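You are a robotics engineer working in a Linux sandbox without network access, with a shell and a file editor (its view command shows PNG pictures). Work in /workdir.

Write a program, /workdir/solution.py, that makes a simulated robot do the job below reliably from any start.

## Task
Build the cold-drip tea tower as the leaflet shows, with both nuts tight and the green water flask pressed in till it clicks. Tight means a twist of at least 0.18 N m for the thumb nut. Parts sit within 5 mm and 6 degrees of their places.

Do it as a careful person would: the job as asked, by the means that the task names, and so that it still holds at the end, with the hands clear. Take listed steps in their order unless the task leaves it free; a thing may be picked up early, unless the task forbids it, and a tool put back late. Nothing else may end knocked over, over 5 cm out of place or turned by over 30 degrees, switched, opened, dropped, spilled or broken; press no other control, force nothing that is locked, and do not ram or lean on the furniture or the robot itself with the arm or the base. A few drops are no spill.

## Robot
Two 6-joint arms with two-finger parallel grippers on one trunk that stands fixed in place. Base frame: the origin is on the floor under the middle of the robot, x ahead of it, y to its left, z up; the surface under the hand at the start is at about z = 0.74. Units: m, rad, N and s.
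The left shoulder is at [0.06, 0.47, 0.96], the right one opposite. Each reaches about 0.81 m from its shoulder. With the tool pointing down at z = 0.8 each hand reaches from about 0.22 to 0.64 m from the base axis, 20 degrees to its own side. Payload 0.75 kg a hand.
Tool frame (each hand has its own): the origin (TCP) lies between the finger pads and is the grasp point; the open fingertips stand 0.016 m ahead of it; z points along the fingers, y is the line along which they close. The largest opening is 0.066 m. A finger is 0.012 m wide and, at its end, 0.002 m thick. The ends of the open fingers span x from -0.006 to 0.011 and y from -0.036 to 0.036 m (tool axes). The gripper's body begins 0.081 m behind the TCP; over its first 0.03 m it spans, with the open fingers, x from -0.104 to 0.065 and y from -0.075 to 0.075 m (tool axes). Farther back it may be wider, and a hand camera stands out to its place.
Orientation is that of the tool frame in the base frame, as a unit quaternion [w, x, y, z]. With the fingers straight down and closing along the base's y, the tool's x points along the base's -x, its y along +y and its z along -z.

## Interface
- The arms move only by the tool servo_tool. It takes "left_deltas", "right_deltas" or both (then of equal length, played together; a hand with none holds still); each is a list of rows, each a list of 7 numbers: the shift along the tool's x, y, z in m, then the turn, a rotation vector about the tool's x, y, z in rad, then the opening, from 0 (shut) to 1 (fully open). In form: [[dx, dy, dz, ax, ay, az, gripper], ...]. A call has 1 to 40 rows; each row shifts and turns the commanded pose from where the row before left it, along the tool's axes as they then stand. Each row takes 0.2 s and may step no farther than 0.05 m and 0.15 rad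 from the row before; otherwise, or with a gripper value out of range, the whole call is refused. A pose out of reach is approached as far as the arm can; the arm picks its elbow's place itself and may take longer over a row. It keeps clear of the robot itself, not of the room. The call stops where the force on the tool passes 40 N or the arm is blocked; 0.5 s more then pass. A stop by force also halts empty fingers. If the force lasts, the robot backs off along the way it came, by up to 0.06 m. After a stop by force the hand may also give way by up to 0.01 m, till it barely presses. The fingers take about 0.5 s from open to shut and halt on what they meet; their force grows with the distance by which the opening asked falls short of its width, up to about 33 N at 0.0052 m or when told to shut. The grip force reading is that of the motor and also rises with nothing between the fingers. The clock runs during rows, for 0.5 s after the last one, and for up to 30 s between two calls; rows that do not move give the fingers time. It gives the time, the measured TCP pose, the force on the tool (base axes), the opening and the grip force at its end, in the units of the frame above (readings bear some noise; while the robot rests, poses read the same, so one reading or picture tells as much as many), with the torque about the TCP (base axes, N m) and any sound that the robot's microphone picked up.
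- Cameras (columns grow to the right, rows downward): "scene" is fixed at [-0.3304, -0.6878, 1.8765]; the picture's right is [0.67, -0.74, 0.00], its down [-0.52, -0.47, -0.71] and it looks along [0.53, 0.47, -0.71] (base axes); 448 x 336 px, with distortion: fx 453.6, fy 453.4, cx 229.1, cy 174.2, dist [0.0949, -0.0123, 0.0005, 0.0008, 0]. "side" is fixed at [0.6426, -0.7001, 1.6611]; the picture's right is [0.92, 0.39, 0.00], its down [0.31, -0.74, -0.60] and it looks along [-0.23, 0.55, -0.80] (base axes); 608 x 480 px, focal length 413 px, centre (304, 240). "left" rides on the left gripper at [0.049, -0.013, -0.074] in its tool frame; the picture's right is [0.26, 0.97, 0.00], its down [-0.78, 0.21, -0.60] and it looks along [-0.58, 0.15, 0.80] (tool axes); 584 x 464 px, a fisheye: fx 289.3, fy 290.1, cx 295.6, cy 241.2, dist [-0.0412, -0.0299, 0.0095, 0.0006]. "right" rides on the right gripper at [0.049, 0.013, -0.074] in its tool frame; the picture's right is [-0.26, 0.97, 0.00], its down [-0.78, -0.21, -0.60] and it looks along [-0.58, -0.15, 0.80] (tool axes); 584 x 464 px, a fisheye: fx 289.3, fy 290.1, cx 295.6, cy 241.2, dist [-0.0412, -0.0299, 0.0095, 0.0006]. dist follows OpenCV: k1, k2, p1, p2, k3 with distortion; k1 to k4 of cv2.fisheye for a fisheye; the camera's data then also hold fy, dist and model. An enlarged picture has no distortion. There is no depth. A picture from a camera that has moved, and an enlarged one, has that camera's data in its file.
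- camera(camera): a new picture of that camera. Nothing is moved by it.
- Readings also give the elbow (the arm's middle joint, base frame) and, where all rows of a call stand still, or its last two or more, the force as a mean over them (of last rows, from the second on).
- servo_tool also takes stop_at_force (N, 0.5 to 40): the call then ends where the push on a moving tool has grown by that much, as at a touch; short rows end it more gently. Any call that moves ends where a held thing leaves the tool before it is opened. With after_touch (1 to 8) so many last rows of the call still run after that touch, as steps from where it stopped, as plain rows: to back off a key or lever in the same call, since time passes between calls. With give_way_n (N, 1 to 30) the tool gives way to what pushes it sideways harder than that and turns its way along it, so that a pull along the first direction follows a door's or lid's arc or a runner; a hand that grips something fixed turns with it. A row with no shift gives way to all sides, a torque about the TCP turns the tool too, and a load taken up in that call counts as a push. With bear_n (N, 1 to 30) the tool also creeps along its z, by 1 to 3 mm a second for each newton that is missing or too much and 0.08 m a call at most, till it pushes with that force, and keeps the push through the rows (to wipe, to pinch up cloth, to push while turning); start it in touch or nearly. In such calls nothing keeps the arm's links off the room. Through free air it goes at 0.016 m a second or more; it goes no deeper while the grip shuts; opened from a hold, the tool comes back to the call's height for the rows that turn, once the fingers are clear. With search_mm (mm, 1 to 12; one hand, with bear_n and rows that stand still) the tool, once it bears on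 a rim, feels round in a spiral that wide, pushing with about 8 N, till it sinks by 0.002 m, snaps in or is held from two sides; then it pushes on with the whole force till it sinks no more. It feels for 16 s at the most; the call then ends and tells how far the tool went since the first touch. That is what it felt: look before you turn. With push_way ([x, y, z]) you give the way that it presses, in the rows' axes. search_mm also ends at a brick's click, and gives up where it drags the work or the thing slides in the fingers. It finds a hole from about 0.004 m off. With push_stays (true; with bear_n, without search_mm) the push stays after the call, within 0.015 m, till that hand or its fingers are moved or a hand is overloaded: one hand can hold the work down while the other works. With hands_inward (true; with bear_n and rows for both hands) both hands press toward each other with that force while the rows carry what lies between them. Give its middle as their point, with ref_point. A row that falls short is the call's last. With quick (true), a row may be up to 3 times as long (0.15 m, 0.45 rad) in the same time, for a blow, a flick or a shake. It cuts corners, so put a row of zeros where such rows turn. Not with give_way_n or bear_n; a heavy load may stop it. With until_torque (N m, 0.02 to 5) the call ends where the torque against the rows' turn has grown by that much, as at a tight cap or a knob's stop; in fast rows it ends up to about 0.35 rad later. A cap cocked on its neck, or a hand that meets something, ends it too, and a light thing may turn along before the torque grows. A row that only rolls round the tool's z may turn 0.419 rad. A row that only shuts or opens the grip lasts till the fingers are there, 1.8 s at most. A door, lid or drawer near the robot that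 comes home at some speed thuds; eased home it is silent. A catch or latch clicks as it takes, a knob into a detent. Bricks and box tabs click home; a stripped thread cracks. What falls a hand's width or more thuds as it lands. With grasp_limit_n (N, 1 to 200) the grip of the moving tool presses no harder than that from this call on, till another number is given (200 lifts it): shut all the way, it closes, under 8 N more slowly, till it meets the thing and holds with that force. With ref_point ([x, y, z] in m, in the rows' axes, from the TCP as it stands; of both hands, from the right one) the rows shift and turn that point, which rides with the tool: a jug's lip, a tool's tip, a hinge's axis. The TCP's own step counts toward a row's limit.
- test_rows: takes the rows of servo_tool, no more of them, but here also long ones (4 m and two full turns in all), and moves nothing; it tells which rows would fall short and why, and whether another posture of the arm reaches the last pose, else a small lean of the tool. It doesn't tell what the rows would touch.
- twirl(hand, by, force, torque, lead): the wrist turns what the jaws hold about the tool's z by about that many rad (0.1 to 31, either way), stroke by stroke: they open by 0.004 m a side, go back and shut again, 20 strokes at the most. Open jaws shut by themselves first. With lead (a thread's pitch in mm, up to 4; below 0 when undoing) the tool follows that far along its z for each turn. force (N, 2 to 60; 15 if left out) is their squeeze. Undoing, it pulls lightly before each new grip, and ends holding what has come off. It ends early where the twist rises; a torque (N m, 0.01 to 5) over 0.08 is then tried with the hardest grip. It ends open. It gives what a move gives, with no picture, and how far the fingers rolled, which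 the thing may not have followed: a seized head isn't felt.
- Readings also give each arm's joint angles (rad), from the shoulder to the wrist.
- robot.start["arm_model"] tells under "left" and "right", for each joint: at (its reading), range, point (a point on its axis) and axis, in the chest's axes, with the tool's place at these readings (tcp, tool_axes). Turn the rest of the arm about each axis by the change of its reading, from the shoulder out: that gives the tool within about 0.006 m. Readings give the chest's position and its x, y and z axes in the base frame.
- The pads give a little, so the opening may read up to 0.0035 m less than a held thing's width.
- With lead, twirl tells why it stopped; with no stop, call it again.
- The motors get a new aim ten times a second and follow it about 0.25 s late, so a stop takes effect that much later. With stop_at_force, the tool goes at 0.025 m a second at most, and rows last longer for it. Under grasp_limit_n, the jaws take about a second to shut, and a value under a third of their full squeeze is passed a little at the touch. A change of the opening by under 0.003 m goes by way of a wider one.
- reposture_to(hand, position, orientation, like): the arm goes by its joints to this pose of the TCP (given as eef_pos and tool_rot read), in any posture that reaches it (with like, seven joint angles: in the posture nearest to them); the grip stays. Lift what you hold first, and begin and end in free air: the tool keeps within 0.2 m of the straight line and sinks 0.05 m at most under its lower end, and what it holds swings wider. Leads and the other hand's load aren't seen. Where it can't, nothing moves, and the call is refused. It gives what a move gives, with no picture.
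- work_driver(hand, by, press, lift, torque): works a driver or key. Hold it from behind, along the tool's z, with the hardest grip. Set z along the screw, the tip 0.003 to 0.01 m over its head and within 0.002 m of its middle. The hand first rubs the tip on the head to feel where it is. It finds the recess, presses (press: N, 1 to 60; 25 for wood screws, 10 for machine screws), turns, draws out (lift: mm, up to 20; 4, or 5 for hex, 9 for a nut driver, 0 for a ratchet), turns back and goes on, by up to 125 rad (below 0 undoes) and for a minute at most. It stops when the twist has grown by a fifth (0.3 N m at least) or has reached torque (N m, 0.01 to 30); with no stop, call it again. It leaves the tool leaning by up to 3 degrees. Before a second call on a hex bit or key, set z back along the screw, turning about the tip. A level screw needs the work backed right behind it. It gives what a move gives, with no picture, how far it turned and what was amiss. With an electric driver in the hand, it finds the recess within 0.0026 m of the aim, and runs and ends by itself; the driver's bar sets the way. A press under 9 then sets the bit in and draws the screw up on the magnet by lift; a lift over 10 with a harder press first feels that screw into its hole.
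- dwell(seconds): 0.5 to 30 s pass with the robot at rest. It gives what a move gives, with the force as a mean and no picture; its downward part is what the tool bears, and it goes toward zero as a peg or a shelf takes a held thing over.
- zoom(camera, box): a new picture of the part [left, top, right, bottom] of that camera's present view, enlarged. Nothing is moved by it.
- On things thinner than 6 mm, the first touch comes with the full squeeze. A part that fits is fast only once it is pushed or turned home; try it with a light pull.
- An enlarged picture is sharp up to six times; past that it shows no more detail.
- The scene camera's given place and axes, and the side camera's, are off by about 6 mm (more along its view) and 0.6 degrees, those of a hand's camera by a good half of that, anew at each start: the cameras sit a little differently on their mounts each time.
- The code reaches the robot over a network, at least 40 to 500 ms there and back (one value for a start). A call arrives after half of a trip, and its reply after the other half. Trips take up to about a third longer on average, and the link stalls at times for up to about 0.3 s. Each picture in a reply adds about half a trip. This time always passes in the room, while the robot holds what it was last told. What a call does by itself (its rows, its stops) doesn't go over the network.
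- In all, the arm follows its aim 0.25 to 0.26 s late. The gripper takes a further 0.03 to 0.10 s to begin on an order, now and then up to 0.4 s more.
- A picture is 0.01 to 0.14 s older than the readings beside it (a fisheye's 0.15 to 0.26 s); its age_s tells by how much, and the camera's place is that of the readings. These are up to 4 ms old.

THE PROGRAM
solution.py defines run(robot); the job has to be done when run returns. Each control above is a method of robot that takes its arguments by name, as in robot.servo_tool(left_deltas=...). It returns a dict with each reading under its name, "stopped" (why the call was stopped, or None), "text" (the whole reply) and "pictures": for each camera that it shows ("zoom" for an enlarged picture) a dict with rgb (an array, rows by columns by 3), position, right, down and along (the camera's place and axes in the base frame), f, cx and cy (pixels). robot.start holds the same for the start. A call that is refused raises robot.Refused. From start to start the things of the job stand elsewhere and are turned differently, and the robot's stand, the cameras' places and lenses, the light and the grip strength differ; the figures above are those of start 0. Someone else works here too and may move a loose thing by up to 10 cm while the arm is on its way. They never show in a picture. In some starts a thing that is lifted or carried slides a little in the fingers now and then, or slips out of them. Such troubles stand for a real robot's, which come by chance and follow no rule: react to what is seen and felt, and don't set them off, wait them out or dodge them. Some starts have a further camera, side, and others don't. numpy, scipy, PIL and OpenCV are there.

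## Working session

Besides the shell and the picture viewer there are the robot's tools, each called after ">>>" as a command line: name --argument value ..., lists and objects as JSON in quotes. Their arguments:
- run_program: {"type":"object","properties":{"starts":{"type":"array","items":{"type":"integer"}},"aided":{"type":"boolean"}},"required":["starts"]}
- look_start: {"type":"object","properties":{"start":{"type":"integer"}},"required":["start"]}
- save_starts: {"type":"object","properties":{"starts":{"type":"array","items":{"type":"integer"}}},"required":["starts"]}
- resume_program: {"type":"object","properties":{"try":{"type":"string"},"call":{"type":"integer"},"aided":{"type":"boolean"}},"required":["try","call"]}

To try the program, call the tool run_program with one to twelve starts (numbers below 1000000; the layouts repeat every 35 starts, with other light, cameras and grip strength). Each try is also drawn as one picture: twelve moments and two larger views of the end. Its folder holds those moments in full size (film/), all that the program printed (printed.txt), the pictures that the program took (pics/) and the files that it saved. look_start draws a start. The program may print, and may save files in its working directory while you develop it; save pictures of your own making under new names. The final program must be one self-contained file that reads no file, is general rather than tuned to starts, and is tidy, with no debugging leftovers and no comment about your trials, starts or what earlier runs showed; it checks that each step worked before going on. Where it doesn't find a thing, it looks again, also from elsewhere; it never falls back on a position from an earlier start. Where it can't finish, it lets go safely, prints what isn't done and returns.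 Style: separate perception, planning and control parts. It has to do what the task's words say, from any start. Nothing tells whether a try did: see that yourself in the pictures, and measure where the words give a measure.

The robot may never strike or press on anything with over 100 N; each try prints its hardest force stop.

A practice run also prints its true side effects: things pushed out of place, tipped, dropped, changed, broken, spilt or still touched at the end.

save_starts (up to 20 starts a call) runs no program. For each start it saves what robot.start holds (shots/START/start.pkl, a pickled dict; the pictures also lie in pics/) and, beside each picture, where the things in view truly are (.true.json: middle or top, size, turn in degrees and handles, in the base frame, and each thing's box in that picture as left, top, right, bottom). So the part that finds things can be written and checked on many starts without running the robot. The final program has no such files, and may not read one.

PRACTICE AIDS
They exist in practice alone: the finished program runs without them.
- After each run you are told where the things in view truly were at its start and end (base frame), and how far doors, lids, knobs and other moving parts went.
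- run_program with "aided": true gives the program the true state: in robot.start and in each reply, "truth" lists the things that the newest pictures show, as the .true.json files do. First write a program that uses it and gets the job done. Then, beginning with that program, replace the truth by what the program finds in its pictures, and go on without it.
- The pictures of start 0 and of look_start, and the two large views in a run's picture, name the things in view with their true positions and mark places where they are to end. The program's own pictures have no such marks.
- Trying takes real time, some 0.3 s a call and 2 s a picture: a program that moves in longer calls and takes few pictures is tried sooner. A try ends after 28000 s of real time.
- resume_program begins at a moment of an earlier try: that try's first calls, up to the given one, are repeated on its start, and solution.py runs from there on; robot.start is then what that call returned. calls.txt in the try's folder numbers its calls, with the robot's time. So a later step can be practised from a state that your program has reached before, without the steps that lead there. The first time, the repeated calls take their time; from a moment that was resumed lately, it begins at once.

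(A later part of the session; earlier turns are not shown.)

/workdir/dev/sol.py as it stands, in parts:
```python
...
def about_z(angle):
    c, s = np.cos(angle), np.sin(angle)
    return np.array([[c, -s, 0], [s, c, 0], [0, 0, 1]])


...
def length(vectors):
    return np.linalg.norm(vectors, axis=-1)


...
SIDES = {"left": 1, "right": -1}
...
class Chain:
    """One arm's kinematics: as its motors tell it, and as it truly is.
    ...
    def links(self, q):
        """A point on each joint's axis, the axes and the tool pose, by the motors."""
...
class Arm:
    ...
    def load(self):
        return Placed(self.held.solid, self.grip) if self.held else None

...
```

View /tmp/a.png

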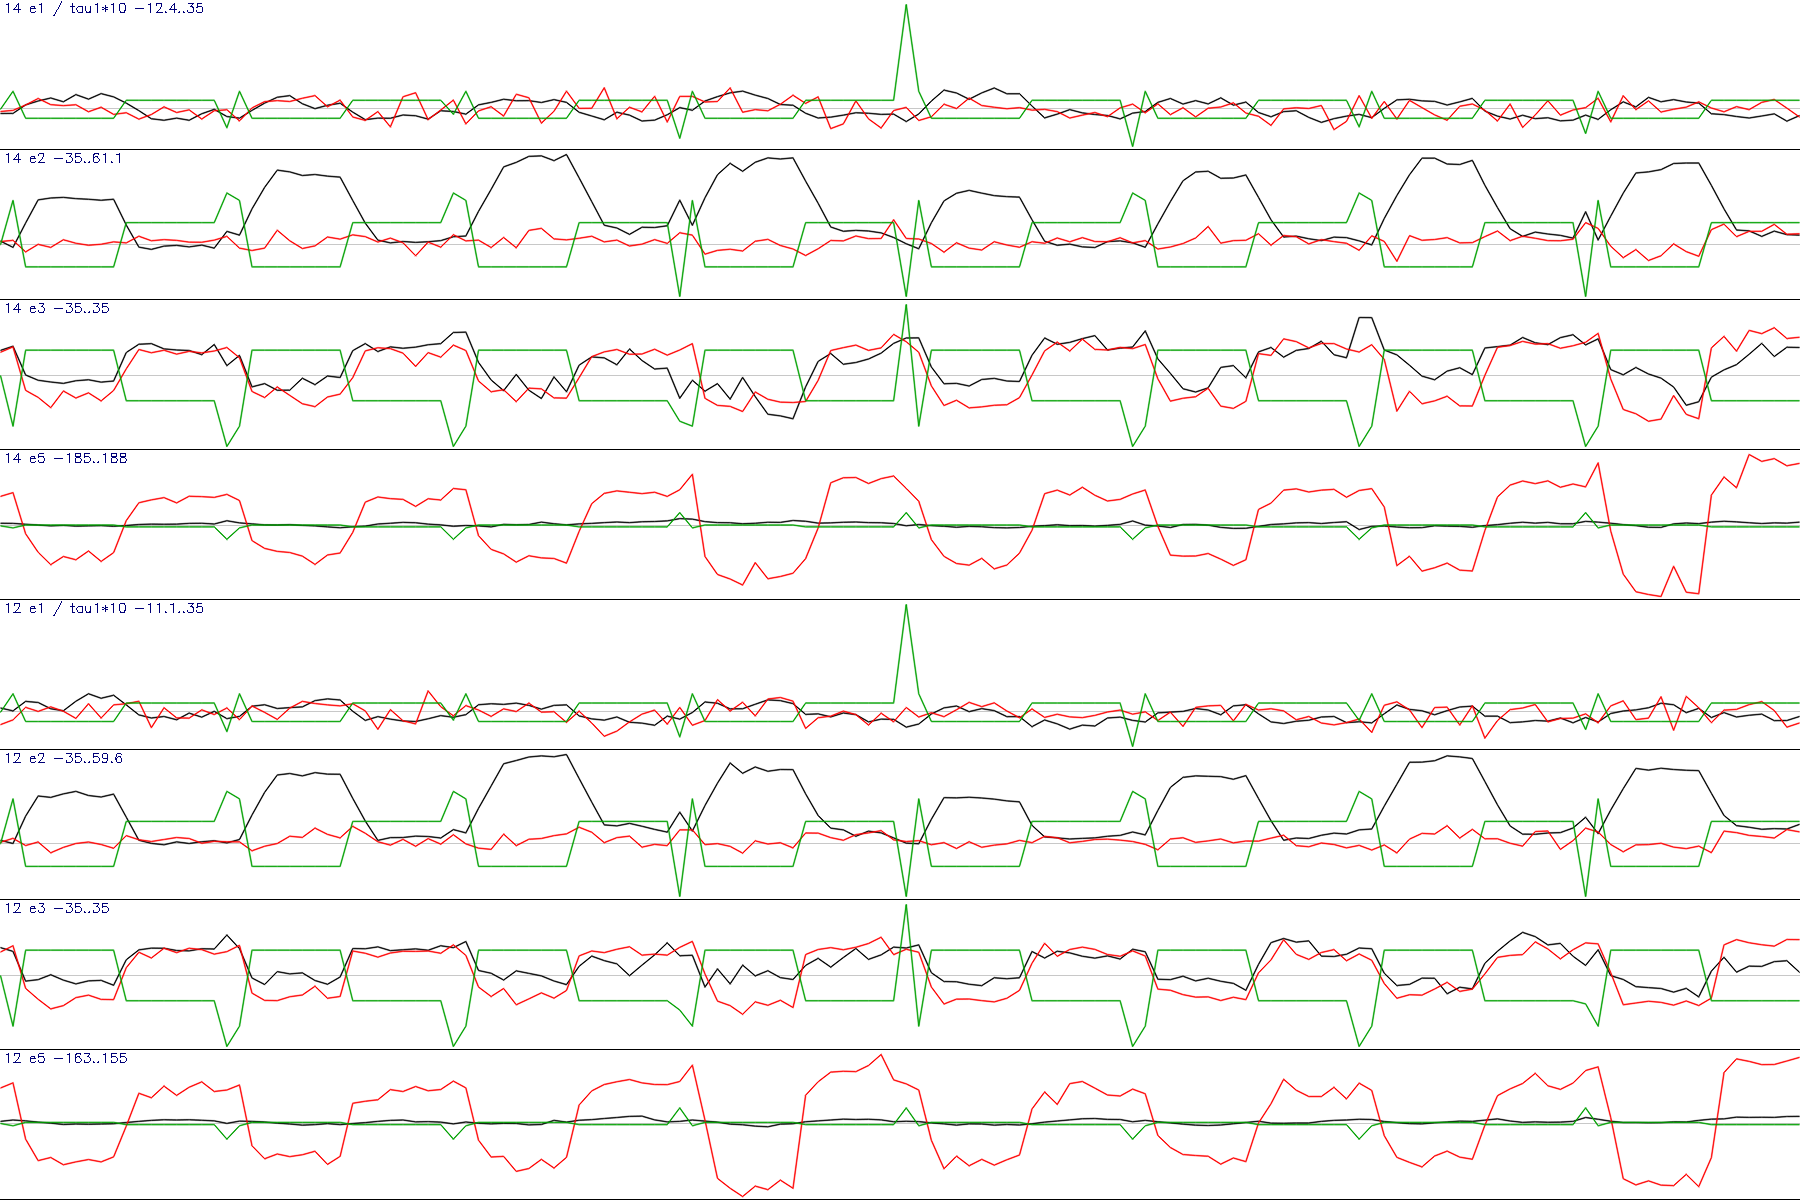

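```bash
cd /workdir; cat > /tmp/f.py <<'E'
import pickle,numpy as np,util
from sol import *
np.set_printoptions(precision=1,suppress=True,linewidth=220)
R=[]
for s in (14,6,12,1):
    D=pickle.load(open(f'runs/025_start{s}/out.pkl','rb'))
    for side in ('left','right'):
        ch=Chain(side,(0.06,.47*SIDES[side],.96),None);row=[]
        for k in range(4):
            d=[x for x in D if x[0]==side and x[1]==k]
            c=np.array([x[2] for x in d]);q=np.array([x[3] for x in d]);e=(q-c)*1e3
            up=e[6:10].mean(0);dn=e[14:18].mean(0)
            pts,ax,T=ch.links(q.mean(0));r=length((np.vstack([pts[2:4],T[:3,3]])-ch.shoulder)[:,:2])
            R.append((s,SIDES[side],k,*r,*(up-dn)/2,*(up+dn)/2))
R=np.array(R)
for k in range(4):
    x=R[R[:,2]==k];print(k,'r',x[0,3:6]*1e3,'f1',x[:,6].mean().round(1),'f2',x[:,7],'f3',-x[:,8],'f5',-x[:,10].mean().round(1),'sag',x[:,12:].mean(0))
E
./p /tmp/f.py; ./lg 024_start14 | grep -n "SETBACK\|CHECK\|plan" | head -40
```

```text
0 r [ 21.4 314.9 348. ] f1 2.7 f2 [15.9 16.4 17.  14.  15.8 12.3 13.5 16.4] f3 [ 7.6  9.1  9.4  7.4  8.1  5.6  6.4 10.7] f5 3.8 sag [ 1.2 15.9  5.5 -0.6  1.6  1.1]
1 r [203.2 459.4 542. ] f1 2.2 f2 [22.3 21.3 22.5 20.4 20.9 19.4 20.5 19.5] f3 [8.2 5.9 8.7 7.7 7.4 7.7 9.3 9.3] f5 3.1 sag [ 0.1 24.7  6.3 -0.9  1.6  0.4]
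2 r [282.2 572.7 717.9] f1 2.3 f2 [24.3 24.8 25.5 21.8 23.9 24.6 24.3 21.6] f3 [ 6.8  8.2  7.4  4.1  4.7 10.3  7.4  6.4] f5 2.6 sag [-0.2 32.3  6.5  0.7  3.2 -1.1]
3 r [193.9 481.4 631.5] f1 2.0 f2 [25.  23.5 23.  20.4 21.7 19.4 18.4 17.3] f3 [14.  10.9  9.7  7.2  5.8  6.5  2.6  2.9] f5 3.6 sag [ 0.3 27.9  4.8 -0.4  4.   0.4]
30: 52 91 CHECKPOINT STEP post real 236 cpu 44 20:35
31: 52 91 plan fit post l c1.3 t-20 at [507 226 758] q[-0.4 1.1 0.9 -0.2 1.5 -0.5] > l c1.5 t70 at [565 -13 864] q[-1 1.1 0.8 1.4 0.9 -1.8]
243: 324 362 SETBACK make the post doesn't go in
270: 355 423 CHECKPOINT STEP post real 678 cpu 83 20:42
271: 355 423 plan set down post l c1.0 t0 at [507 223 760] q[-0.5 0.8 1.3 -0 1 -0.6] > l c0.6 t0 at [308 48 760] q[-1 0.8 1.4 0 0.9 0.7]
299: 379 462 SETBACK make the post isn't where it was left
310: 393 504 CHECKPOINT STEP post real 761 cpu 94 20:43
311: 393 504 plan fit post r c0.9 t20 at [308 52 761] q[1.1 0.8 1.3 0 0.6 -0.2] > r c0.7 t-70 at [563 -13 858] q[1 1 1 -1.6 0.9 -1.2]
476: 607 701 SETBACK make the post doesn't go in
497: 626 726 CHECKPOINT STEP post real 1086 cpu 115 20:49
498: 626 726 plan fit post r c0.8 t10 at [310 57 761] q[1.1 1 1.1 -0.1 0.9 -0.1] > r c1.1 t-80 at [563 -13 857] q[1 1.1 1 -1.8 0.9 -1]
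655: 829 907 SETBACK make the post doesn't go in
676: 848 932 CHECKPOINT STEP post real 1363 cpu 136 20:53
677: 848 932 plan fit post r c1.4 t31 at [311 55 761] q[1.1 0.8 1.5 0.1 0.3 -0.3] > r c0.7 t-60 at [563 -13 860] q[1 1 1 -1.3 0.8 -1.5]
730: 914 1003 CHECKPOINT STEP post real 1438 cpu 146 20:55
731: 914 1003 plan fit post l c1.2 t-10 at [504 181 760] q[-0.5 1 1 -0.1 1.3 -0.6] > l c0.6 t80 at [563 123 810] q[-0.9 1 1.5 -1.1 -1.1 0.5]
778: 970 1072 CHECKPOINT STEP glass carafe real 1506 cpu 151 20:56
779: 970 1072 plan fit carafe l c0.3 t-60 at [635 507 819] q[0.3 0.8 1.4 -1.4 0.9 -1.1] > l c0.6 t-60 at [563 55 844] q[-0.9 0.9 1.2 1.3 0.7 1.2]
823:1024 1145 CHECKPOINT STEP china funnel real 1579 cpu 158 20:57
824:1024 1145 plan fit funnel l c0.4 t-40 at [391 450 759] q[-0.1 0.8 1.6 0 1.4 -0.1] > l c1.0 t-40 at [564 55 861] q[-0.8 0.9 0.9 0.7 0.9 1.9]
869:1080 1210 CHECKPOINT STEP square-holed shelf real 1648 cpu 165 20:58
870:1080 1210 plan set down squar r c1.0 t30 at [529 -94 761] q[0.8 0.9 1.2 -0.7 0.7 1.2] > r c1.1 t30 at [326 91 761] q[1 1 1.1 0.5 0.7 -1]
901:1107 1259 plan fit squar l c1.1 t55 at [306 251 759] q[-0.3 0.6 2.5 1.2 -1 -0.2] > l c0.5 t55 at [571 138 899] q[-0.3 0.8 1.1 -1.1 1 1.6]
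963:1175 1343 CHECKPOINT STEP leaf chamber real 1793 cpu 181 21:00
964:1175 1343 plan fit chamber l c0.1 t-60 at [433 325 800] q[-0.8 0.7 1.8 1.1 1.2 0.5] > l c0.4 t-60 at [563 55 937] q[-0.9 0.8 1.1 1.2 0.8 1.5]
1012:1229 1407 CHECKPOINT STEP sieve real 1861 cpu 187 21:02
1013:1229 1407 plan fit sieve l c0.3 t-60 at [552 353 799] q[-0.6 0.8 1.7 1.4 1 0.7] > l c0.7 t-60 at [561 55 963] q[-0.9 0.7 1.1 1.1 0.8 1.5]
1065:1285 1470 CHECKPOINT STEP tea ball real 1932 cpu 193 21:03
1066:1285 1470 plan fit ball l c0.7 t40 at [346 4 764] q[-0.8 0.9 1.4 -0.9 0.9 1.8] > l c1.1 t40 at [568 57 982] q[-0.7 0.7 1 0.2 0.8 -0.4]
1100:1324 1526 CHECKPOINT STEP drip spreader real 1986 cpu 199 21:04
1101:1324 1526 plan fit spreader r c0.7 t60 at [445 -334 762] q[0.4 0.7 2.5 0.1 -1.1 -0] > r c1.8 t60 at [570 47 978] q[0.7 1 0.6 0.8 0.8 -1]
1141:1372 1587 CHECKPOINT STEP round-holed shelf real 2057 cpu 207 21:05
1142:1372 1587 plan set down round r c0.8 t10 at [572 -180 761] q[0.6 1 1 -0.2 1 0.7] > r c0.7 t10 at [291 50 761] q[1.1 0.9 1.2 0 0.9 -0.4]
1172:1397 1626 SETBACK make the round-holed shelf isn't where it was left
1184:1412 1672 CHECKPOINT STEP round-holed shelf real 2125 cpu 214 21:06
1204:1447 1742 SETBACK do the round-holed shelf is nowhere to be seen
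1205:1447 1742 CHECKPOINT STEP round-holed shelf real 2178 cpu 218 21:07
1232:1495 1843 SETBACK do the round-holed shelf is nowhere to be seen
1233:1495 1843 CHECKPOINT STEP round-holed shelf real 2248 cpu 223 21:08
1259:1541 1941 SETBACK do the round-holed shelf is nowhere to be seen
```

```bash
cd /workdir; ./lg 024_start14 52 230 | cut -c1-170
```

```text
 52 91 missing []
 52 91 CHECKPOINT STEP post real 236 cpu 44 20:35
 52 91 plan fit post l c1.3 t-20 at [507 226 758] q[-0.4 1.1 0.9 -0.2 1.5 -0.5] > l c1.5 t70 at [565 -13 864] q[-1 1.1 0.8 1.4 0.9 -1.8]
 53 126 travel l 1 dq [-11.8 14.2 11.3 3.8 -15.5 -1.8]
 54 126 confirm post True 0.88 [0.4 0.8 -0 -0.1 -0.1 -2] [527.9 227.3 750.9]
 55 127  nudge l [2.7 6 0] went [2.8 6 0.3] F [-7.7 0.2 1.8] -0.6
 56 128  nudge l [0 0 -14.6] went [0.4 0.4 -13.5] F [0 -0.5 1.5] 1.5
 56 128 lower l miss [-0.6 -0.2 -1.1 -8 -5.6 -1.6] F [-0.2 -0.5 1.5]
 57 129  nudge l [-0.5 -0.4 -12] went [-0.5 0.1 -12.2] F [-0.3 0.2 1] 0.9
 58 130  nudge l [0 0 -12] went [-0.1 -0 -12.6] F [-6.9 -0.3 0.8] -1.9
 59 131  nudge l [0 0 -2.3] went [1.1 -0.1 -1] F [-0.6 0.8 0.9] 0.6
 60 132  nudge l [-1 -0.4 -1.3] went [-0.8 -0.1 -0.6] F [2.4 -0.2 0.4] 1.4
 60 132 lower l miss [-0.3 -0.2 -0.7 -10.2 -14.8 2.8] F [2.1 -1.2 0.4]
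 61 133 gap l (0, 200) 21.3
 62 134  nudge l [0 0 3] went [0.3 0.2 3.9] F [-5.7 0.1 -0.5] -2.7
 63 136  nudge l [0 0 47.2] went [-2.2 0.2 37.1] F [5.5 -0.4 -1.8] -0.0
 64 137  nudge l [0 0 10.1] went [-0.4 -0.3 9] F [-0.6 -0.7 -3.3] -3.5
 65 142 travel l 3 dq [-6.1 29.6 -42.2 -23.2 15.8 20.7]
 66 146 travel r 1 dq [0.5 14.9 -7.4 2.3 1.9 -7]
 70 147 measure post 0.76 change [-0.2 0.7 0.9 -1.6 1.3 39] off seat [-2.1 -2.4 42 1.9 -4.7 33.2] true [578 -22 925] y-90.0 t0
 71 152  nudge l [-0.8 3.1 0] [-1.9 4.7 -33.2] went [-3.1 5.4 -9.5] F [9.3 -0.3 -1.7] -0.9
 72 153  nudge l [2.2 -2.3 0] went [-0.5 0.7 -3.3] F [4.9 -0.2 -1.3] -0.8
 73 154  nudge l [2.8 -2.9 0] went [2.4 -3.8 1.2] F [-2.6 0.1 -0.4] -0.6
 74 155  nudge l [0.4 0.8 -1.5] went [1.2 -0.1 0.6] F [-0.6 -0.7 -1.3] -1.4
 75 156  nudge l [-0.8 0.9 -2.1] went [-1.1 0.5 -2.4] F [4.2 -1 -1.8] -1.4
 75 156 lower l miss [0.5 -0.1 0.3 5.8 9 -3.1] F [1.5 -4.1 -1.8]
 79 156 measure post 0.81 change [0.4 0.1 -0.4 -0.7 0.1 -0.4] off seat [-0.1 0.1 28.2 -7.3 -8.4 2.4] true [579 -18 912] y-92.0 t1
 80 159  nudge l [0 0 -2.5] went [-1.2 0.6 -3] F [3.7 -0.3 -1.2] -0.8
 81 160  nudge l [1.3 -0.6 0] went [3.6 -0.5 8] F [-5.7 -0.8 -0.1] -0.6
 82 161  nudge l [-2.3 -0 0] went [-1.6 0 -2.1] F [7.3 -0 -2.9] -2.2
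 83 162  nudge l [-0.7 -0.1 -2.5] went [-0.3 0.4 -1.2] F [7 -0.3 -3.1] -2.4
 84 163  nudge l [-0.4 -0.5 -2.5] went [-0.5 -0.2 -2.4] F [7.4 -0.4 -2.6] -1.9
 85 164  nudge l [0 -0.3 -2.5] went [-0.9 -0.1 -3.9] F [5.4 0.5 -1.6] -1.0
 86 165  nudge l [0.9 -0.2 -1.6] went [0.2 0 -1.8] F [5.3 -0.3 1.1] 1.7
 87 166  nudge l [0.7 -0.2 0] went [-0.1 -0.1 -0.1] F [-4.6 -1.3 0.5] -0.0
 88 167  nudge l [0.8 -0.1 0] went [-0.1 0 0.1] F [-3.9 -0.2 0.3] -0.1
 89 168  nudge l [0.9 -0.1 0] went [3.3 -0.6 3.9] F [-4 0.1 -0.1] -0.5
 90 169  nudge l [-2.4 0.5 0] went [-1.9 -0.1 1.1] F [8 -0.8 -3.5] -2.7
 91 170  nudge l [-0.5 0.5 -2.5] went [-0.8 0.6 -2.2] F [8.8 -0.3 -4.4] -3.5
 92 171  nudge l [0.3 -0.1 -2.5] went [0.2 0.5 -2.2] F [5.8 -2.3 0] 0.6
 92 171 lower l miss [-0.4 -0.3 -0.3 42.6 46.7 3.5] F [1.3 -6.1 0]
 93 172  nudge l [0 0 -3] went [0.4 0.4 -0.2] F [4.5 -1.9 1.4] 1.8
 94 172  nudge l [0 0 -3] went [0.6 0.6 -0.1] F [4.3 -1.4 3.5] 3.9
 94 172 lower l miss [-1.8 -0 -30.1 54.7 67.8 9.5] F [1.2 -4.4 3.5]
 98 173 measure post 0.83 change [-1.6 0.2 -0.3 2.5 19.7 27.3] off seat [0 0.4 21.6 -50.5 -48.4 17.5] true [574 -11 905] y-92.0 t4
 99 176  nudge l [0 0 3] went [-0.8 0.5 -0.1] F [2.9 0.5 0.4] 0.7
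 100 177  nudge l [0 0 10.1] went [-0.9 0.1 0.2] F [9.9 -1.5 -2.2] -1.2
 101 178  nudge l [0 0 9.9] went [-1.5 -0.4 0.9] F [11 0 -5] -3.8
 102 179  nudge l [0 0 9] went [-0.4 -0.4 5.7] F [1.8 0 -3.5] -3.3
 106 180 measure post 0.80 change [4.6 -2.1 -0.3 -20.7 -34.1 -66.4] off seat [-1.4 3.8 28.1 -47.3 -47.1 -48.1] true [573 -9 912] y-92.0 t4
 107 182  nudge l [3.9 -0.9 0] [47.3 47.1 48.1] went [8 0.8 14.7] F [-6.7 0.4 0.2] -0.3
 108 183  nudge l [-4 -1.8 0] [13.6 22 -0.7] went [-2.6 -3 1.4] F [-3.3 -0.6 -0.7] -1.0
 109 184  nudge l [-1.4 1.2 -8] went [-2.6 0.6 -9] F [5.7 0.6 -1.4] -0.9
 110 185  nudge l [1.2 0.6 -6.3] [8.7 -4.3 -12.6] went [0.9 0.3 -4.3] F [2.3 0.6 -0.7] -0.5
 111 186  nudge l [0 0 -1.9] went [0.9 0.5 2] F [-5.1 0.1 -0.4] -0.9
 112 187  nudge l [-0.6 -0.2 -3.9] went [-0.2 0.4 -3.1] F [3.5 0.2 -0.4] -0.1
 112 187 lower l miss [-0.7 -0.1 -0.8 9.7 8.2 -1.7] F [2.1 -2.8 -0.4]
 116 188 measure post 0.82 change [-0.3 0.5 0.2 1.5 8.3 71.2] off seat [0.2 0.8 29.6 -6.7 -0.5 72.6] true [580 -18 913] y-90.0 t0
 117 191  nudge l [0.5 -0.6 0] [6.7 0.5 -72.6] went [-1.3 -1.1 -9.9] F [10.2 0.9 -5.5] -4.4
 118 192  nudge l [1.8 0.4 0] [0.1 -10 -12.1] went [0.9 0.4 0.2] F [4.1 -0.6 -7] -6.6
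 119 193  nudge l [0.9 0 0] went [0.5 0.2 -0.1] F [7.4 -0.8 -3.9] -3.1
 119 193 lower l miss [0.1 -0.4 9.2 5.7 7.1 2.8] F [3.4 -6.6 -3.9]
 123 194 measure post 0.85 change [-0.1 0.1 -0.4 7.1 -0.4 -32.3] off seat [-0.2 0.5 19.4 1.7 -8 -35.6] true [580 -18 903] y-93.0 t0
 124 196  nudge l [0 0 3] went [-0.4 -0.4 0.5] F [7.4 -0.3 -6.8] -6.0
 125 197  nudge l [0 0 16.1] went [-0.9 -0.9 0.5] F [6.4 0.3 -6.5] -5.8
 126 198  nudge l [0 0 15.6] went [4.2 -0.6 32] F [0.2 0.2 -1.8] -1.8
 127 199  nudge l [-0.8 1.3 -8] [-16.3 3.6 48.4] went [1.1 2 4.9] F [-6.7 1 0] -0.4
 128 200  nudge l [-1.9 -0.7 -8] [21.7 10.6 -3.9] went [-2 -0.2 -6.9] F [-6.9 0 0.4] -0.1
 129 201  nudge l [0.1 -0.5 -8] went [-0.8 0.1 -6.6] F [-7.8 -0.2 -0.1] -0.7
 130 202  nudge l [0.9 -0.6 -8] went [0.2 -0.3 -8] F [-4.7 0.2 -0.2] -0.6
 131 203  nudge l [0.7 -0.3 -6.8] went [0.1 -0.3 -8.4] F [-7.1 0.9 0.4] -0.3
 131 203 lower l miss [0.3 -0.5 1.6 -9.4 2.4 -4.8] F [-3.2 6.4 0.4]
 135 204 measure post 0.81 change [4.8 -1.9 0.5 -13.7 -29.6 20.2] off seat [4.5 -1.6 28 -4.6 -32.4 24.6] true [580 -20 911] y-90.0 t2
 136 207  nudge l [-3.8 -2.8 0] [4.6 32.4 -24.6] went [-2.8 -3.7 -4.1] F [7.4 -1.1 -0.5] 0.2
 137 208  nudge l [-1 0.8 0] went [-1.2 -0.5 -0.9] F [7.6 -1.4 -0.4] 0.4
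 138 209  nudge l [0.2 1.3 0] went [0.1 0 -0.1] F [7.8 -1.7 -0.2] 0.6
 139 210  nudge l [0.1 1.3 0] went [0.1 0.2 0] F [6 -1.6 -1.6] -1.0
 140 210  nudge l [0 1.1 0] went [0.3 0.1 -0] F [4.2 -2.1 -1.1] -0.7
 140 210 lower l miss [0.6 0.8 6 -5.5 -3.4 3.7] F [0.6 -4.7 -1.1]
 141 211  nudge l [0 0 -3] went [1.6 1.2 -0.1] F [5.7 -1.4 3.8] 4.4
 141 211 lower l miss [-1.2 1.5 -30.8 5.8 10 0.2] F [2 -5.5 3.8]
 145 212 measure post 0.85 change [-2.5 0.9 -0.1 10.9 20.2 6.7] off seat [-1.4 -0.4 22.5 6.6 8 5.8] true [580 -19 906] y-92.0 t1
 146 215  nudge l [0.5 2.1 -0] went [-0.1 0.5 0.1] F [-5.2 -2 2.4] 1.8
 147 216  nudge l [0 0 -3] went [1.8 1.4 -0.2] F [4 -2.2 4.7] 5.1
 147 216 lower l miss [-1.1 0.7 -30.4 4.2 4.5 -6.3] F [0.4 -4.5 4.7]
 151 217 measure post 0.82 change [-2.7 1.1 -0 6.8 31.3 4.8] off seat [-1.5 0.4 22.3 4.2 25.7 10] true [582 -19 906] y-92.0 t2
 152 219  nudge l [1.7 1.4 -0] [-4.2 -25.7 -10] went [1 1.8 -0] F [6.2 -1.9 2.9] 3.5
 153 220  nudge l [0 0 -3] went [0.5 0.6 -0.1] F [5.2 -1.6 5.7] 6.2
 153 220 lower l miss [-1.3 -0.4 -30.2 4 7.9 1.7] F [1.6 -5.2 5.7]
 157 221 measure post 0.83 change [-3.6 -0.3 -0.4 1.9 36.5 -43] off seat [-2.5 0.2 21.7 -3 28.9 -44.4] true [581 -17 905] y-93.0 t2
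 158 224  nudge l [0 0 3] went [-0.5 0.8 -1.4] F [4.2 -1.4 3.1] 3.5
 159 224  nudge l [0 0 11.4] went [-1.8 0.2 -0.2] F [9.4 -1.2 -1.2] -0.2
 160 226  nudge l [0 0 11.5] went [-1.1 -0.7 0.3] F [4.3 -0 -3.2] -2.7
 161 227  nudge l [0 0 11.3] went [-0.3 -0.8 1.2] F [0.5 -1.6 -9.2] -9.2
 165 228 measure post 0.77 change [8 -3.3 -0.5 -32 -73.8 40.3] off seat [1.3 4.5 30.1 -5.2 2.6 -2.4] true [582 -13 914] y-94.0 t1
 166 230  nudge l [3 -3.6 0] went [4.1 -1.4 10.3] F [-3.6 0.9 0.8] 0.5
 167 231  nudge l [-1.1 -2.2 -8] [12.6 12.6 -0] went [-2 -1.9 -11.5] F [-6.7 0.4 0.6] -0.0
 168 232  nudge l [0.8 -0.3 0] went [0.9 -0.6 -0.9] F [-7.1 -0.3 0.3] -0.4
 168 232 lower l miss [0.2 0.2 1 -2 -5.8 -0.5] F [-4.2 5.7 0.3]
 172 233 measure post 0.77 change [0.4 -1 -0.1 -4.3 3.5 -30] off seat [0.2 -1.5 28 -2.6 8.8 -29.9] true [581 -20 912] y-93.0 t1
 173 236  nudge l [-1.4 0.7 0] [2.6 -8.8 29.9] went [-1.8 -0.3 -0.3] F [-6.4 0 0.4] -0.2
 174 237  nudge l [0.4 1 0] went [0.5 0.2 0.7] F [-7.1 -0.2 0.4] -0.3
 174 237 lower l miss [0.6 0.5 0.6 2.3 1 4] F [-4.1 5.8 0.4]
 178 238 measure post 0.74 change [0.1 -0.1 -0.2 1.2 6.5 -5.2] off seat [-0.3 -0.7 28.3 -1.8 5.4 -9.3] true [580 -19 912] y-92.0 t0
 179 241  nudge l [-0.4 0.6 -2.5] went [-0.8 1.2 -3.2] F [3.7 -2.1 2.7] 3.0
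 180 242  nudge l [0.4 -0.6 -2.5] went [-0.2 -0.3 0.4] F [-7 -0.3 0.2] -0.5
 181 243  nudge l [0.6 -0.3 -2.5] went [1.8 -0 0] F [-6.9 0.4 1.3] 0.6
 182 244  nudge l [-1.2 -0.2 -2.5] went [0.3 -0.1 -0.1] F [5.3 -0.1 4.6] 5.1
 182 244 lower l miss [-1 1.2 -3.4 -4.1 6.8 13] F [2.8 -4.5 4.6]
 186 245 measure post 0.76 change [-0.6 -0.1 0.1 3.8 1.2 34] off seat [0.4 -1.3 25.5 7.7 -6.5 21.1] true [580 -20 908] y-92.0 t1
 187 248  nudge l [-2 0.5 0] [-7.7 6.5 -21.1] went [-2.9 -1.8 -1.2] F [7.1 -0.9 -0.3] 0.4
 188 248  nudge l [0 0 -3] went [0.6 0.1 -0.4] F [6.3 -1.5 3.3] 3.9
 188 248 lower l miss [2.4 0.3 -31.8 -3.4 8.7 -3.6] F [2.2 -6.1 3.3]
 192 249 measure post 0.82 change [0.8 0.9 -0.6 6.2 -0.6 -1.5] off seat [-1.8 0.6 23 9.3 -10 2.1] true [577 -18 906] y-93.0 t1
 193 252  nudge l [2 1.6 0] went [0.9 -0.3 -0.5] F [4.2 -2.2 3.9] 4.3
 194 253  nudge l [0 0 -3] went [1.3 0.5 -0.3] F [2.8 -1.7 6.1] 6.4
 194 253 lower l miss [0.3 1.1 -30.2 0.7 25.2 2.1] F [0.1 -3.3 6.1]
 198 254 measure post 0.77 change [-2.7 1.8 0.1 15.1 29.4 5.8] off seat [-3.1 0.8 22.2 13.5 4.6 4.2] true [577 -19 905] y-93.0 t1
 199 256  nudge l [0 0 3] went [-1.3 0.5 0.2] F [6.2 0.8 2.6] 3.3
 200 257  nudge l [0 0 9.8] went [-0.7 -1.1 0.7] F [-0.5 -0 -2.5] -2.6
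 201 258  nudge l [0 0 9.1] went [-0.3 -0.1 1.1] F [1.1 0.8 -2.3] -2.2
 202 259  nudge l [0 0 8] went [0.8 0.1 3.7] F [-0 0.4 -3.9] -3.9
 206 260 measure post 0.77 change [3.8 -1.2 -0.7 -12.6 -31.7 0.5] off seat [-4.6 3.5 28.6 26.9 9.2 6.8] true [577 -18 912] y-93.0 t2
 207 263  nudge l [5.5 1.8 0] [-26.9 -9.2 -6.8] went [3.7 3.5 1.6] F [4.1 -0.4 -2.5] -2.1
 208 264  nudge l [1.8 -1.7 0] went [1.7 0.4 -1.8] F [5.9 -0.6 -1.4] -0.8
 209 265  nudge l [0.1 -2.1 0] [14.9 4.4 -15.4] went [-0 -1.4 -1.1] F [-3.4 -0.4 -0.6] -0.9
 209 265 lower l miss [-0.5 -0.4 1.7 -0.3 3.5 4.4] F [-2.2 2.6 -0.6]
 213 266 measure post 0.75 change [-0.5 -0.4 0.3 -2 3.9 -0] off seat [0 -1.1 28.9 -2.1 0.1 -6.4] true [581 -19 912] y-94.0 t0
 214 268  nudge l [-0.9 0.6 -2.5] went [-0.7 -0.7 -2.4] F [4.5 0.2 -1.8] -1.3
 215 269  nudge l [-0.3 1.3 -2.5] went [0.6 0.8 -1.1] F [4 -1.2 2.7] 3.1
 215 269 lower l miss [-0 1 -3.4 2.4 6.5 11.9] F [1.3 -4 2.7]
 219 270 measure post 0.81 change [-0.7 -0.6 -0.3 0.2 10 -2.7] off seat [-0.7 -1.5 25.1 -1.4 3 -14.7] true [580 -19 908] y-94.0 t1
 220 273  nudge l [0 0 3] went [-1.7 0.1 -0.4] F [1.9 -0.2 -2.4] -2.2
 221 274  nudge l [0 0 10.4] went [0.9 0 6.2] F [0.7 0.5 -2.3] -2.2
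 222 275  nudge l [0 0 4.2] went [0.6 -0.1 5.5] F [0.7 -0.1 -3.1] -3.0
 226 276 measure post 0.86 change [1 0.5 -0.3 -2.9 -0.1 -25.6] off seat [-0.7 0.4 36.9 6.2 12.2 -40.4] true [581 -19 921] y-94.0 t1
 227 279  nudge l [0.8 0.3 -7.9] [-6.2 -12.2 40.4] went [1.9 1.5 5.9] F [-6.6 0.6 0.1] -0.4
 228 280  nudge l [-1.2 -1.2 -8] [14.2 10.6 -2.9] went [-1.8 -0.1 -8.1] F [-6.3 0.2 -0.1] -0.7
 229 281  nudge l [0.6 -1.1 -5.7] went [1.6 -1 -4.9] F [-6.2 0.2 1.1] 0.5
 230 282  nudge l [-1 -0.1 0] went [0.8 -0.9 2.5] F [-5.3 -0.2 0.6] 0.1
```

```bash
cd /workdir; cat > /tmp/f.py <<'E'
import pickle,numpy as np,util
from sol import *
np.set_printoptions(precision=1,suppress=True,linewidth=220)
for s,side,k in ((14,'left',2),(14,'left',3),(12,'right',2)):
    D=pickle.load(open(f'runs/025_start{s}/out.pkl','rb'))
    ch=Chain(side,(0.06,.47*SIDES[side],.96),None)
    d=[x for x in D if x[0]==side and x[1]==k]
    c=np.array([x[2] for x in d]);q=np.array([x[3] for x in d]);e=(q-c)*1e3
    print(s,side,k)
    for i in range(1,18):
        print(np.sign(c[i,1]-c[i-1,1]),e[i],'dq',(q[i]-q[i-1])*1e3,'F',d[i][4]@about_z(q[i,0]),'M',d[i][5]@about_z(q[i,0])*100)
E
./p /tmp/f.py
```

```text
14 left 2
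1.0 [-1.6  5.9 21.4 -6.6  1.2  7.3] dq [  5.1  30.5 -24.8   0.8  -3.1  -4.1] F [-6.8 -0.7  0.8] M [ 1.9 15.1 -1. ]
-1.0 [ 1.4 22.6  6.4 -4.2  0.1  4.4] dq [ 0.1  1.7 -2.4  2.4  1.4 -2.9] F [ 3.3 -0.1 -0.8] M [1.  7.6 1. ]
-1.0 [ 2.3 37.5 -2.3  0.7 -2.4 -2.6] dq [-2.1 -0.1  3.8  4.9  0.  -7. ] F [ 4.4  0.1 -0.5] M [-1.1 -9.8  0. ]
-1.0 [ 3.3 52.7 -7.5 -4.3  4.1  0.4] dq [-2.   0.2  7.3 -5.   8.9  3. ] F [ 6.3 -0.3 -1.8] M [  1.  -12.2   0. ]
-1.0 [ 2.8 55.8  0.5 -2.3  2.9 -0.4] dq [ -3.5 -11.9  20.5   2.    1.4  -0.9] F [ 7.4  0.7 -0.9] M [-1.1 -4.   2. ]
-1.0 [ 2.9 59.9 -7.3  1.1  3.7 -5.3] dq [ -3.  -10.9   4.7   3.4   3.2  -4.9] F [ 7.5  0.5 -2.6] M [ -2.  -11.5  -1. ]
-1.0 [  2.2  60.2 -11.4   4.5   9.9  -6. ] dq [ -3.6 -14.7   8.5   3.3   8.7  -0.7] F [ 8.2 -0.7 -2.8] M [-1.4 -8.4  2. ]
-1.0 [ 3.2 56.9 -0.7 -2.4  5.8  0.5] dq [ -2.  -18.3  23.2  -6.8  -1.6   6.6] F [ 8.7 -0.1 -1.5] M [ 6.2 14.9  0. ]
-1.0 [ 2.3 61.1 -8.  -2.5  2.7 -0.8] dq [ -3.9 -10.8   5.2  -0.1  -0.6  -1.3] F [ 7.8  0.9 -1.6] M [ -4.1 -11.4  -2. ]
1.0 [-1.  45.3  5.1 -1.   5.4 -1.2] dq [-0.3 -0.9  0.6  1.5  0.2 -0.4] F [ 2.6  0.1 -0.8] M [ 0.9  9.8 -1. ]
1.0 [-2.3 29.2  9.2 -9.4  6.6  9.4] dq [ 1.8 -1.1 -8.4 -8.4 -1.3 10.7] F [-3.4  0.1 -0.3] M [ 3.1  7.5 -2. ]
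1.0 [-3.5 13.2  8.6 -7.   8.7  4.6] dq [  1.7  -1.  -13.    2.4  -0.5  -4.8] F [-6.4  1.   0.5] M [-1.5  5.5  0. ]
1.0 [ -1.   11.4   5.3 -11.1  10.3   9.7] dq [  5.5  13.2 -15.8  -4.1  -0.9   5.1] F [-6.8 -0.5  0.4] M [-1.5  5.5  2. ]
1.0 [-2.   7.  13.   4.4  8.8 -0.8] dq [  2.   10.6  -4.8  15.6  -4.1 -10.5] F [-6.8  0.1  1.1] M [-0.6 13.   0. ]
1.0 [-3.9 11.8  7.3  4.7 11.1 -0.6] dq [  1.   19.8 -18.2   0.3  -0.2   0.2] F [-6.5 -0.1  0.9] M [1.9 9.3 1. ]
1.0 [-3.6 11.7  3.2  4.7 11.7 -2.9] dq [  3.3  14.9 -16.7  -0.   -1.9  -2.2] F [-7.4  0.6  0.4] M [ 0.1 -5.8 -1. ]
1.0 [-1.8 12.9  3.6  0.7 13.3  0.4] dq [  4.8  16.2 -12.1  -4.   -0.9   3.3] F [-6.4 -0.5  0.8] M [ 2.9  2.9 -3. ]
14 left 3
1.0 [-0.3 13.2 -2.4 -5.4 17.7  7.2] dq [  5.1  13.  -16.1  -2.2  -6.6   4. ] F [-6.4  0.6 -2.7] M [ 1.2 12.   5. ]
-1.0 [ 2.7 31.8 -7.7 -0.1 11.4  0.4] dq [ 0.1  3.6  7.1  5.3 -3.8 -6.8] F [4.3 0.4 2.4] M [ 3.5 11.9 -1. ]
-1.0 [ 4.2 47.4 -4.   0.4  8.8 -1.8] dq [-1.5  0.6 16.2  0.5 -0.1 -2.2] F [7.2 0.4 2.7] M [-0.8  8.6 -2. ]
-1.0 [  5.4  55.1 -11.7  -4.4   8.3   0.2] dq [-1.8 -7.3  4.8 -4.9  2.   2. ] F [7.6 1.1 2.6] M [ 2.7  0.7 -2. ]
-1.0 [ 6.  49.7 -1.  -3.3  5.8  0.5] dq [ -2.4 -20.4  23.2   1.2  -0.    0.3] F [ 8.4 -0.1  3.1] M [-0.7  2.7 -4. ]
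-1.0 [  4.7  55.9 -10.4  -2.8   7.2   1.4] dq [-4.3 -8.9  3.   0.5  3.9  0.9] F [ 5.3 -0.   1. ] M [  0.7 -10.8   0. ]
-1.0 [  3.6  58.8 -19.1  -0.    9.7   1.7] dq [ -4.1 -12.    3.8   2.8   5.    0.3] F [ 7.7 -0.1  1.5] M [ -4.8 -14.5   0. ]
-1.0 [  1.6  58.1 -19.9   4.9   9.4  -1.6] dq [ -5.  -15.7  11.7   5.    2.2  -3.3] F [6.8 0.3 2. ] M [  3.4 -12.3  -2. ]
-1.0 [  1.3  58.8 -21.4   3.9  14.1   0. ] dq [ -3.3 -14.3  11.1  -1.    7.2   1.7] F [5.9 0.7 2.1] M [  3.4 -14.5   2. ]
1.0 [-1.4 43.1 -5.6  2.  12.3  0.1] dq [ 0.3 -0.7  3.2 -1.9 -4.3  0.1] F [4.4 0.3 2.8] M [ 1.1 14.3  1. ]
1.0 [-2.9 28.1  6.9 -1.   7.3  1.2] dq [ 1.4  0.   0.1 -3.  -7.6  1.1] F [0.5 0.6 0.8] M [ 3.7 12.8  1. ]
1.0 [-2.6 12.  10.8 -3.2  8.1  3.7] dq [ 3.3 -1.  -8.6 -2.2 -1.6  2.5] F [-5.4 -1.  -2. ] M [-0.7 13.  -3. ]
1.0 [-2.   9.2  5.5 -1.   9.6 -0.2] dq [  3.7  12.1 -17.8   2.2  -1.1  -3.9] F [-6.4 -0.8 -2.4] M [0.4 6.7 3. ]
1.0 [-1.2  9.7  6.4 -4.6 10.2  3.4] dq [  3.8  15.5 -11.6  -3.6  -1.9   3.7] F [-5.8  0.5 -2.6] M [ 3.4 11.9 -1. ]
1.0 [-1.3  9.3  8.1 -4.6  8.6  3.2] dq [  2.8  14.6 -10.8  -0.   -4.1  -0.3] F [-5.1 -0.5 -2. ] M [-0.9 14.4  0. ]
1.0 [-1.7  8.  11.  -4.7  8.3  3.2] dq [ 2.6 13.7 -9.6 -0.1 -2.8  0. ] F [-5.9 -1.  -2.2] M [ 1.3 14.3  0. ]
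1.0 [-1.6  4.9 15.8 -6.5  6.3  3.3] dq [ 3.1 11.9 -7.7 -1.8 -4.5  0.1] F [-4.8 -0.1 -3.9] M [-2.5  9.6  2. ]
12 right 2
1.0 [-3.4  9.9 13.2  2.1  8.9 -2.9] dq [  5.6  30.6 -25.3   1.1  -5.7  -3.4] F [-6.5 -0.9  1.6] M [0.4 9.4 0. ]
-1.0 [-0.5 25.2  1.1  2.6  4.5 -4.2] dq [-0.   0.3  0.4  0.5 -1.9 -1.3] F [ 2.5  0.3 -0.2] M [-3.3  3.9  4. ]
-1.0 [ 2.4 39.8 -5.   7.7  1.9 -8.1] dq [-0.2 -0.4  6.5  5.1 -0.1 -3.9] F [4.9 0.5 0. ] M [ 0.4 -8.9  0. ]
-1.0 [ 0.9 54.4 -4.4  7.7 -0.4 -8. ] dq [-4.4 -0.4 13.1  0.1  0.2  0. ] F [ 7.3  0.1 -1.7] M [  3.7 -10.5  -1. ]
-1.0 [ 0.5 54.5 -1.3  8.3 -0.7 -9.6] dq [ -3.5 -14.9  15.6   0.6   2.2  -1.5] F [ 8.8 -0.7 -2.4] M [-1.7 -9.1  1. ]
-1.0 [-0.8 55.4 -1.4  2.7  1.7 -6. ] dq [ -4.3 -14.1  12.4  -5.6   4.9   3.6] F [ 6.6  0.2 -2. ] M [-1.2 -9.9 -1. ]
-1.0 [ 0.5 58.7 -9.   9.1  3.3 -9.4] dq [ -1.6 -11.7   4.9   6.4   4.1  -3.4] F [ 6.6  0.2 -2.7] M [-0.3 -9.4  0. ]
-1.0 [ 1.7 58.  -5.8 -2.8  5.3 -0.6] dq [ -1.8 -15.7  15.7 -11.9   4.5   8.7] F [ 6.1 -0.6 -1.5] M [  0.7 -11.2   0. ]
-1.0 [ 2.  56.9 -6.6 -3.1  4.8 -0.9] dq [ -2.7 -16.1  11.7  -0.3   2.   -0.3] F [ 7.6  0.3 -2.4] M [-6.6 -8.5  0. ]
1.0 [-1.3 41.5  6.  -4.1  7.5 -0. ] dq [-0.2 -0.4  0.1 -1.   0.2  0.9] F [ 0.8 -1.2 -0.6] M [-0.4 -1.4 -2. ]
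1.0 [ -1.3  26.   11.9 -10.6  10.3   7.4] dq [ 3.  -0.5 -6.6 -6.5  0.3  7.4] F [-4.1 -0.4  0.1] M [1.3 7.7 2. ]
1.0 [-3.4 11.9 17.1  6.4  5.6 -6.6] dq [  0.9   0.9  -7.4  17.   -7.3 -14. ] F [-5.8  0.1  0.7] M [-3.7  8.3  3. ]
1.0 [-3.1  6.5 21.2  4.2  2.5 -2.6] dq [ 3.2  9.6 -8.3 -2.2 -5.6  4. ] F [-6.7  0.2  1.2] M [-3.7 16.4  1. ]
1.0 [-2.7  6.4 19.2  4.7  3.7 -6.2] dq [  3.4  14.9 -14.6   0.5  -1.3  -3.6] F [-7.   0.4 -0.1] M [-0.9 15.6 -1. ]
1.0 [-2.9  7.2 15.1  4.4  2.7 -6.4] dq [  2.8  15.9 -16.6  -0.3  -3.5  -0.3] F [-4.7 -0.4 -0.4] M [ 4.1 15.  -3. ]
1.0 [-1.9  7.5 15.8 -2.9  3.2  2.4] dq [  4.   15.3 -11.8  -7.3  -2.    8.8] F [-6.7 -0.3  1.5] M [-3.1  7.5 -2. ]
1.0 [-3.4 10.6  9.5  7.9  4.8 -7.7] dq [  1.4  18.  -18.9  10.8  -0.8 -10.1] F [-7.9 -0.3  0.7] M [-1.5 -5.4  2. ]
```

```bash
cd /workdir; ./lg 024_start14 393 914 | grep measure | cut -c1-170 | awk 'NR%2==1' | head -32; for s in 0 1 3 5 9 17 6; do echo == $s; ./lg 024_start$s/ | grep "measure post" | cut -c1-170 | sed 's/change.*off/off/' | awk 'NR<=2'; ./lg 024_start$s/ | grep -c "measure post"; done 2>&1 | head -40
```

```text
 412 545 measure post 0.85 change [-0.8 -0.3 -1.2 7.7 6.1 11.3] off seat [-2.2 -5 43.9 -8.1 17.8 6.9] true [579 -21 928] y-90.0 t1
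 430 559 measure post 0.85 change [-1.1 0.2 -0.3 -3 7.7 -0.2] off seat [-0.5 0.3 24 -5.6 2.5 -4.4] true [579 -17 908] y-91.0 t1
 444 570 measure post 0.85 change [-2.2 -0 -0.3 -0.5 25.7 7.9] off seat [-1.3 2.3 22.6 14.3 3.6 15] true [578 -18 906] y-90.0 t1
 459 582 measure post 0.81 change [0.2 -0 0 -0.5 0.4 0.4] off seat [0.6 0.3 30.1 -5.7 -0.8 -7] true [579 -17 914] y-92.0 t0
 485 604 measure post 0.80 change [0.9 0.4 -0 -0.7 -2.2 6.8] off seat [-4.8 -5 28.8 -36.9 27.6 -3.7] true [578 -18 913] y-91.0 t3
 502 617 measure post 0.84 change [-1.7 -0.9 -0.3 -7.1 15.7 -12.1] off seat [-0.6 -0.5 23.3 -2.1 7.2 -11] true [580 -18 907] y-91.0 t1
 516 628 measure post 0.84 change [-2.6 -0.2 -0.5 -2.2 29.3 17.1] off seat [-1.4 2 22.3 18.4 11.9 13.1] true [579 -19 906] y-90.0 t1
 529 638 measure post 0.66 change [6.5 2.6 -1.7 18.8 -50.7 5.4] off seat [-0.5 0.7 32.2 5.1 -18.3 -1.6] true [575 -19 917] y-91.0 t1
 552 658 measure post 0.83 change [-3.5 -1.2 -0.3 -14.3 28.6 -9.4] off seat [-1.8 -0.4 21.8 -8.5 5.9 3.7] true [578 -17 906] y-91.0 t1
 565 667 measure post 0.83 change [-4 -0.3 -0.2 -4.3 36 4.7] off seat [-2.3 1.2 21.9 9 21.2 3.5] true [580 -18 906] y-90.0 t1
 581 680 measure post 0.78 change [0.2 0.3 0.2 -0.4 1.2 6.2] off seat [0.4 1 27.2 -2.2 5.5 0.2] true [581 -17 911] y-91.0 t0
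 597 693 measure post 0.83 change [0.9 0.7 0 5.7 -7.8 -0.6] off seat [-2.7 -6.9 33.3 -17.5 20 7] true [579 -22 917] y-90.0 t2
 645 758 measure post 0.83 change [0.1 0.5 -0.3 5.1 1.9 -2.2] off seat [-1.2 2.3 48.8 3.3 7.6 11.1] true [580 -17 932] y-90.0 t1
 657 766 measure post 0.79 change [-0.3 0.2 -0.1 0.1 0.1 0.5] off seat [0.2 0.2 29.4 -1.3 0.4 1.1] true [580 -17 913] y-91.0 t0
 673 779 measure post 0.80 change [-0.4 -0.3 -0.2 -2 7.7 3.7] off seat [-0.3 0.1 23.5 2.6 -3.4 12.9] true [578 -18 908] y-90.0 t0
 686 788 measure post 0.77 change [-2.6 -0.9 -0 -6.9 26 4.7] off seat [-1.5 -0.1 22.4 -5.3 24.5 1.4] true [581 -17 906] y-91.0 t2
 703 802 measure post 0.78 change [-0.3 0.7 0.2 -0.5 -1 2.9] off seat [-0.4 0.2 28.2 -4.9 -0.6 -0.7] true [579 -17 912] y-91.0 t0
 731 826 measure post 0.82 change [-4.3 0.2 0.4 0.9 37.7 -2.7] off seat [-2.7 0.2 21.7 -2.1 36 -1.8] true [582 -17 905] y-91.0 t2
 747 840 measure post 0.75 change [0.5 -0.1 0.1 0.1 -2 1.8] off seat [0.4 0.1 26.9 -2.6 -4.9 3.7] true [579 -18 911] y-90.0 t0
 769 859 measure post 0.83 change [-4.5 0.1 0.5 -1.6 37 -1.8] off seat [-1.9 -0.6 22.7 -8 33.6 -4.8] true [583 -18 906] y-91.0 t2
 785 872 measure post 0.80 change [0.4 -0.1 0 -1.5 0.9 2.5] off seat [0.8 -0.1 28.1 -5.5 -0.3 -3.8] true [580 -17 912] y-91.0 t0
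 801 885 measure post 0.80 change [-0.5 -0.7 0.1 -6.2 8.2 0.5] off seat [-0.4 -0.1 23.5 -9.8 2.8 -0.1] true [580 -17 907] y-91.0 t1
 813 894 measure post 0.79 change [-0.5 -0.5 -0.3 -4.1 8.6 6.8] off seat [-0.9 1.8 23.2 18.5 -1.5 5.5] true [578 -19 907] y-91.0 t1
 829 907 measure post 0.79 change [-0.3 0.2 -0.1 -0.7 -0.1 0.4] off seat [-0.7 0.2 27.5 0.5 -2.5 2] true [579 -18 911] y-91.0 t0
 875 972 measure post 0.81 change [-0.5 -0.1 -0.2 -1.4 0.6 0.7] off seat [-0.4 -1.6 27.4 3.8 -2.5 -5.7] true [579 -20 911] y-91.0 t0
 888 981 measure post 0.82 change [-0.8 -0.5 -0.4 -4.9 10.4 2.2] off seat [-0.5 0 23.2 1.2 -3.2 6.2] true [578 -18 907] y-90.0 t0
 907 996 measure post 0.88 change [-2.8 1.2 -0.1 0.6 19.7 4.7] off seat [-3.5 1.6 1.4 16.1 23.9 -11.8] true [579 -19 885] y-91.0 t2
== 0
awk: fatal: cannot open file `/workdir/runs/024_start0/*/log.txt' for reading: No such file or directory
awk: fatal: cannot open file `/workdir/runs/024_start0/*/log.txt' for reading: No such file or directory
0
== 1
awk: fatal: cannot open file `/workdir/runs/024_start1/*/log.txt' for reading: No such file or directory
awk: fatal: cannot open file `/workdir/runs/024_start1/*/log.txt' for reading: No such file or directory
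0
== 3
awk: fatal: cannot open file `/workdir/runs/024_start3/*/log.txt' for reading: No such file or directory
awk: fatal: cannot open file `/workdir/runs/024_start3/*/log.txt' for reading: No such file or directory
0
== 5
awk: fatal: cannot open file `/workdir/runs/024_start5/*/log.txt' for reading: No such file or directory
awk: fatal: cannot open file `/workdir/runs/024_start5/*/log.txt' for reading: No such file or directory
0
== 9
awk: fatal: cannot open file `/workdir/runs/024_start9/*/log.txt' for reading: No such file or directory
awk: fatal: cannot open file `/workdir/runs/024_start9/*/log.txt' for reading: No such file or directory
0
== 17
awk: fatal: cannot open file `/workdir/runs/024_start17/*/log.txt' for reading: No such file or directory
awk: fatal: cannot open file `/workdir/runs/024_start17/*/log.txt' for reading: No such file or directory
0
== 6
awk: fatal: cannot open file `/workdir/runs/024_start6/*/log.txt' for reading: No such file or directory
awk: fatal: cannot open file `/workdir/runs/024_start6/*/log.txt' for reading: No such file or directory
0
```

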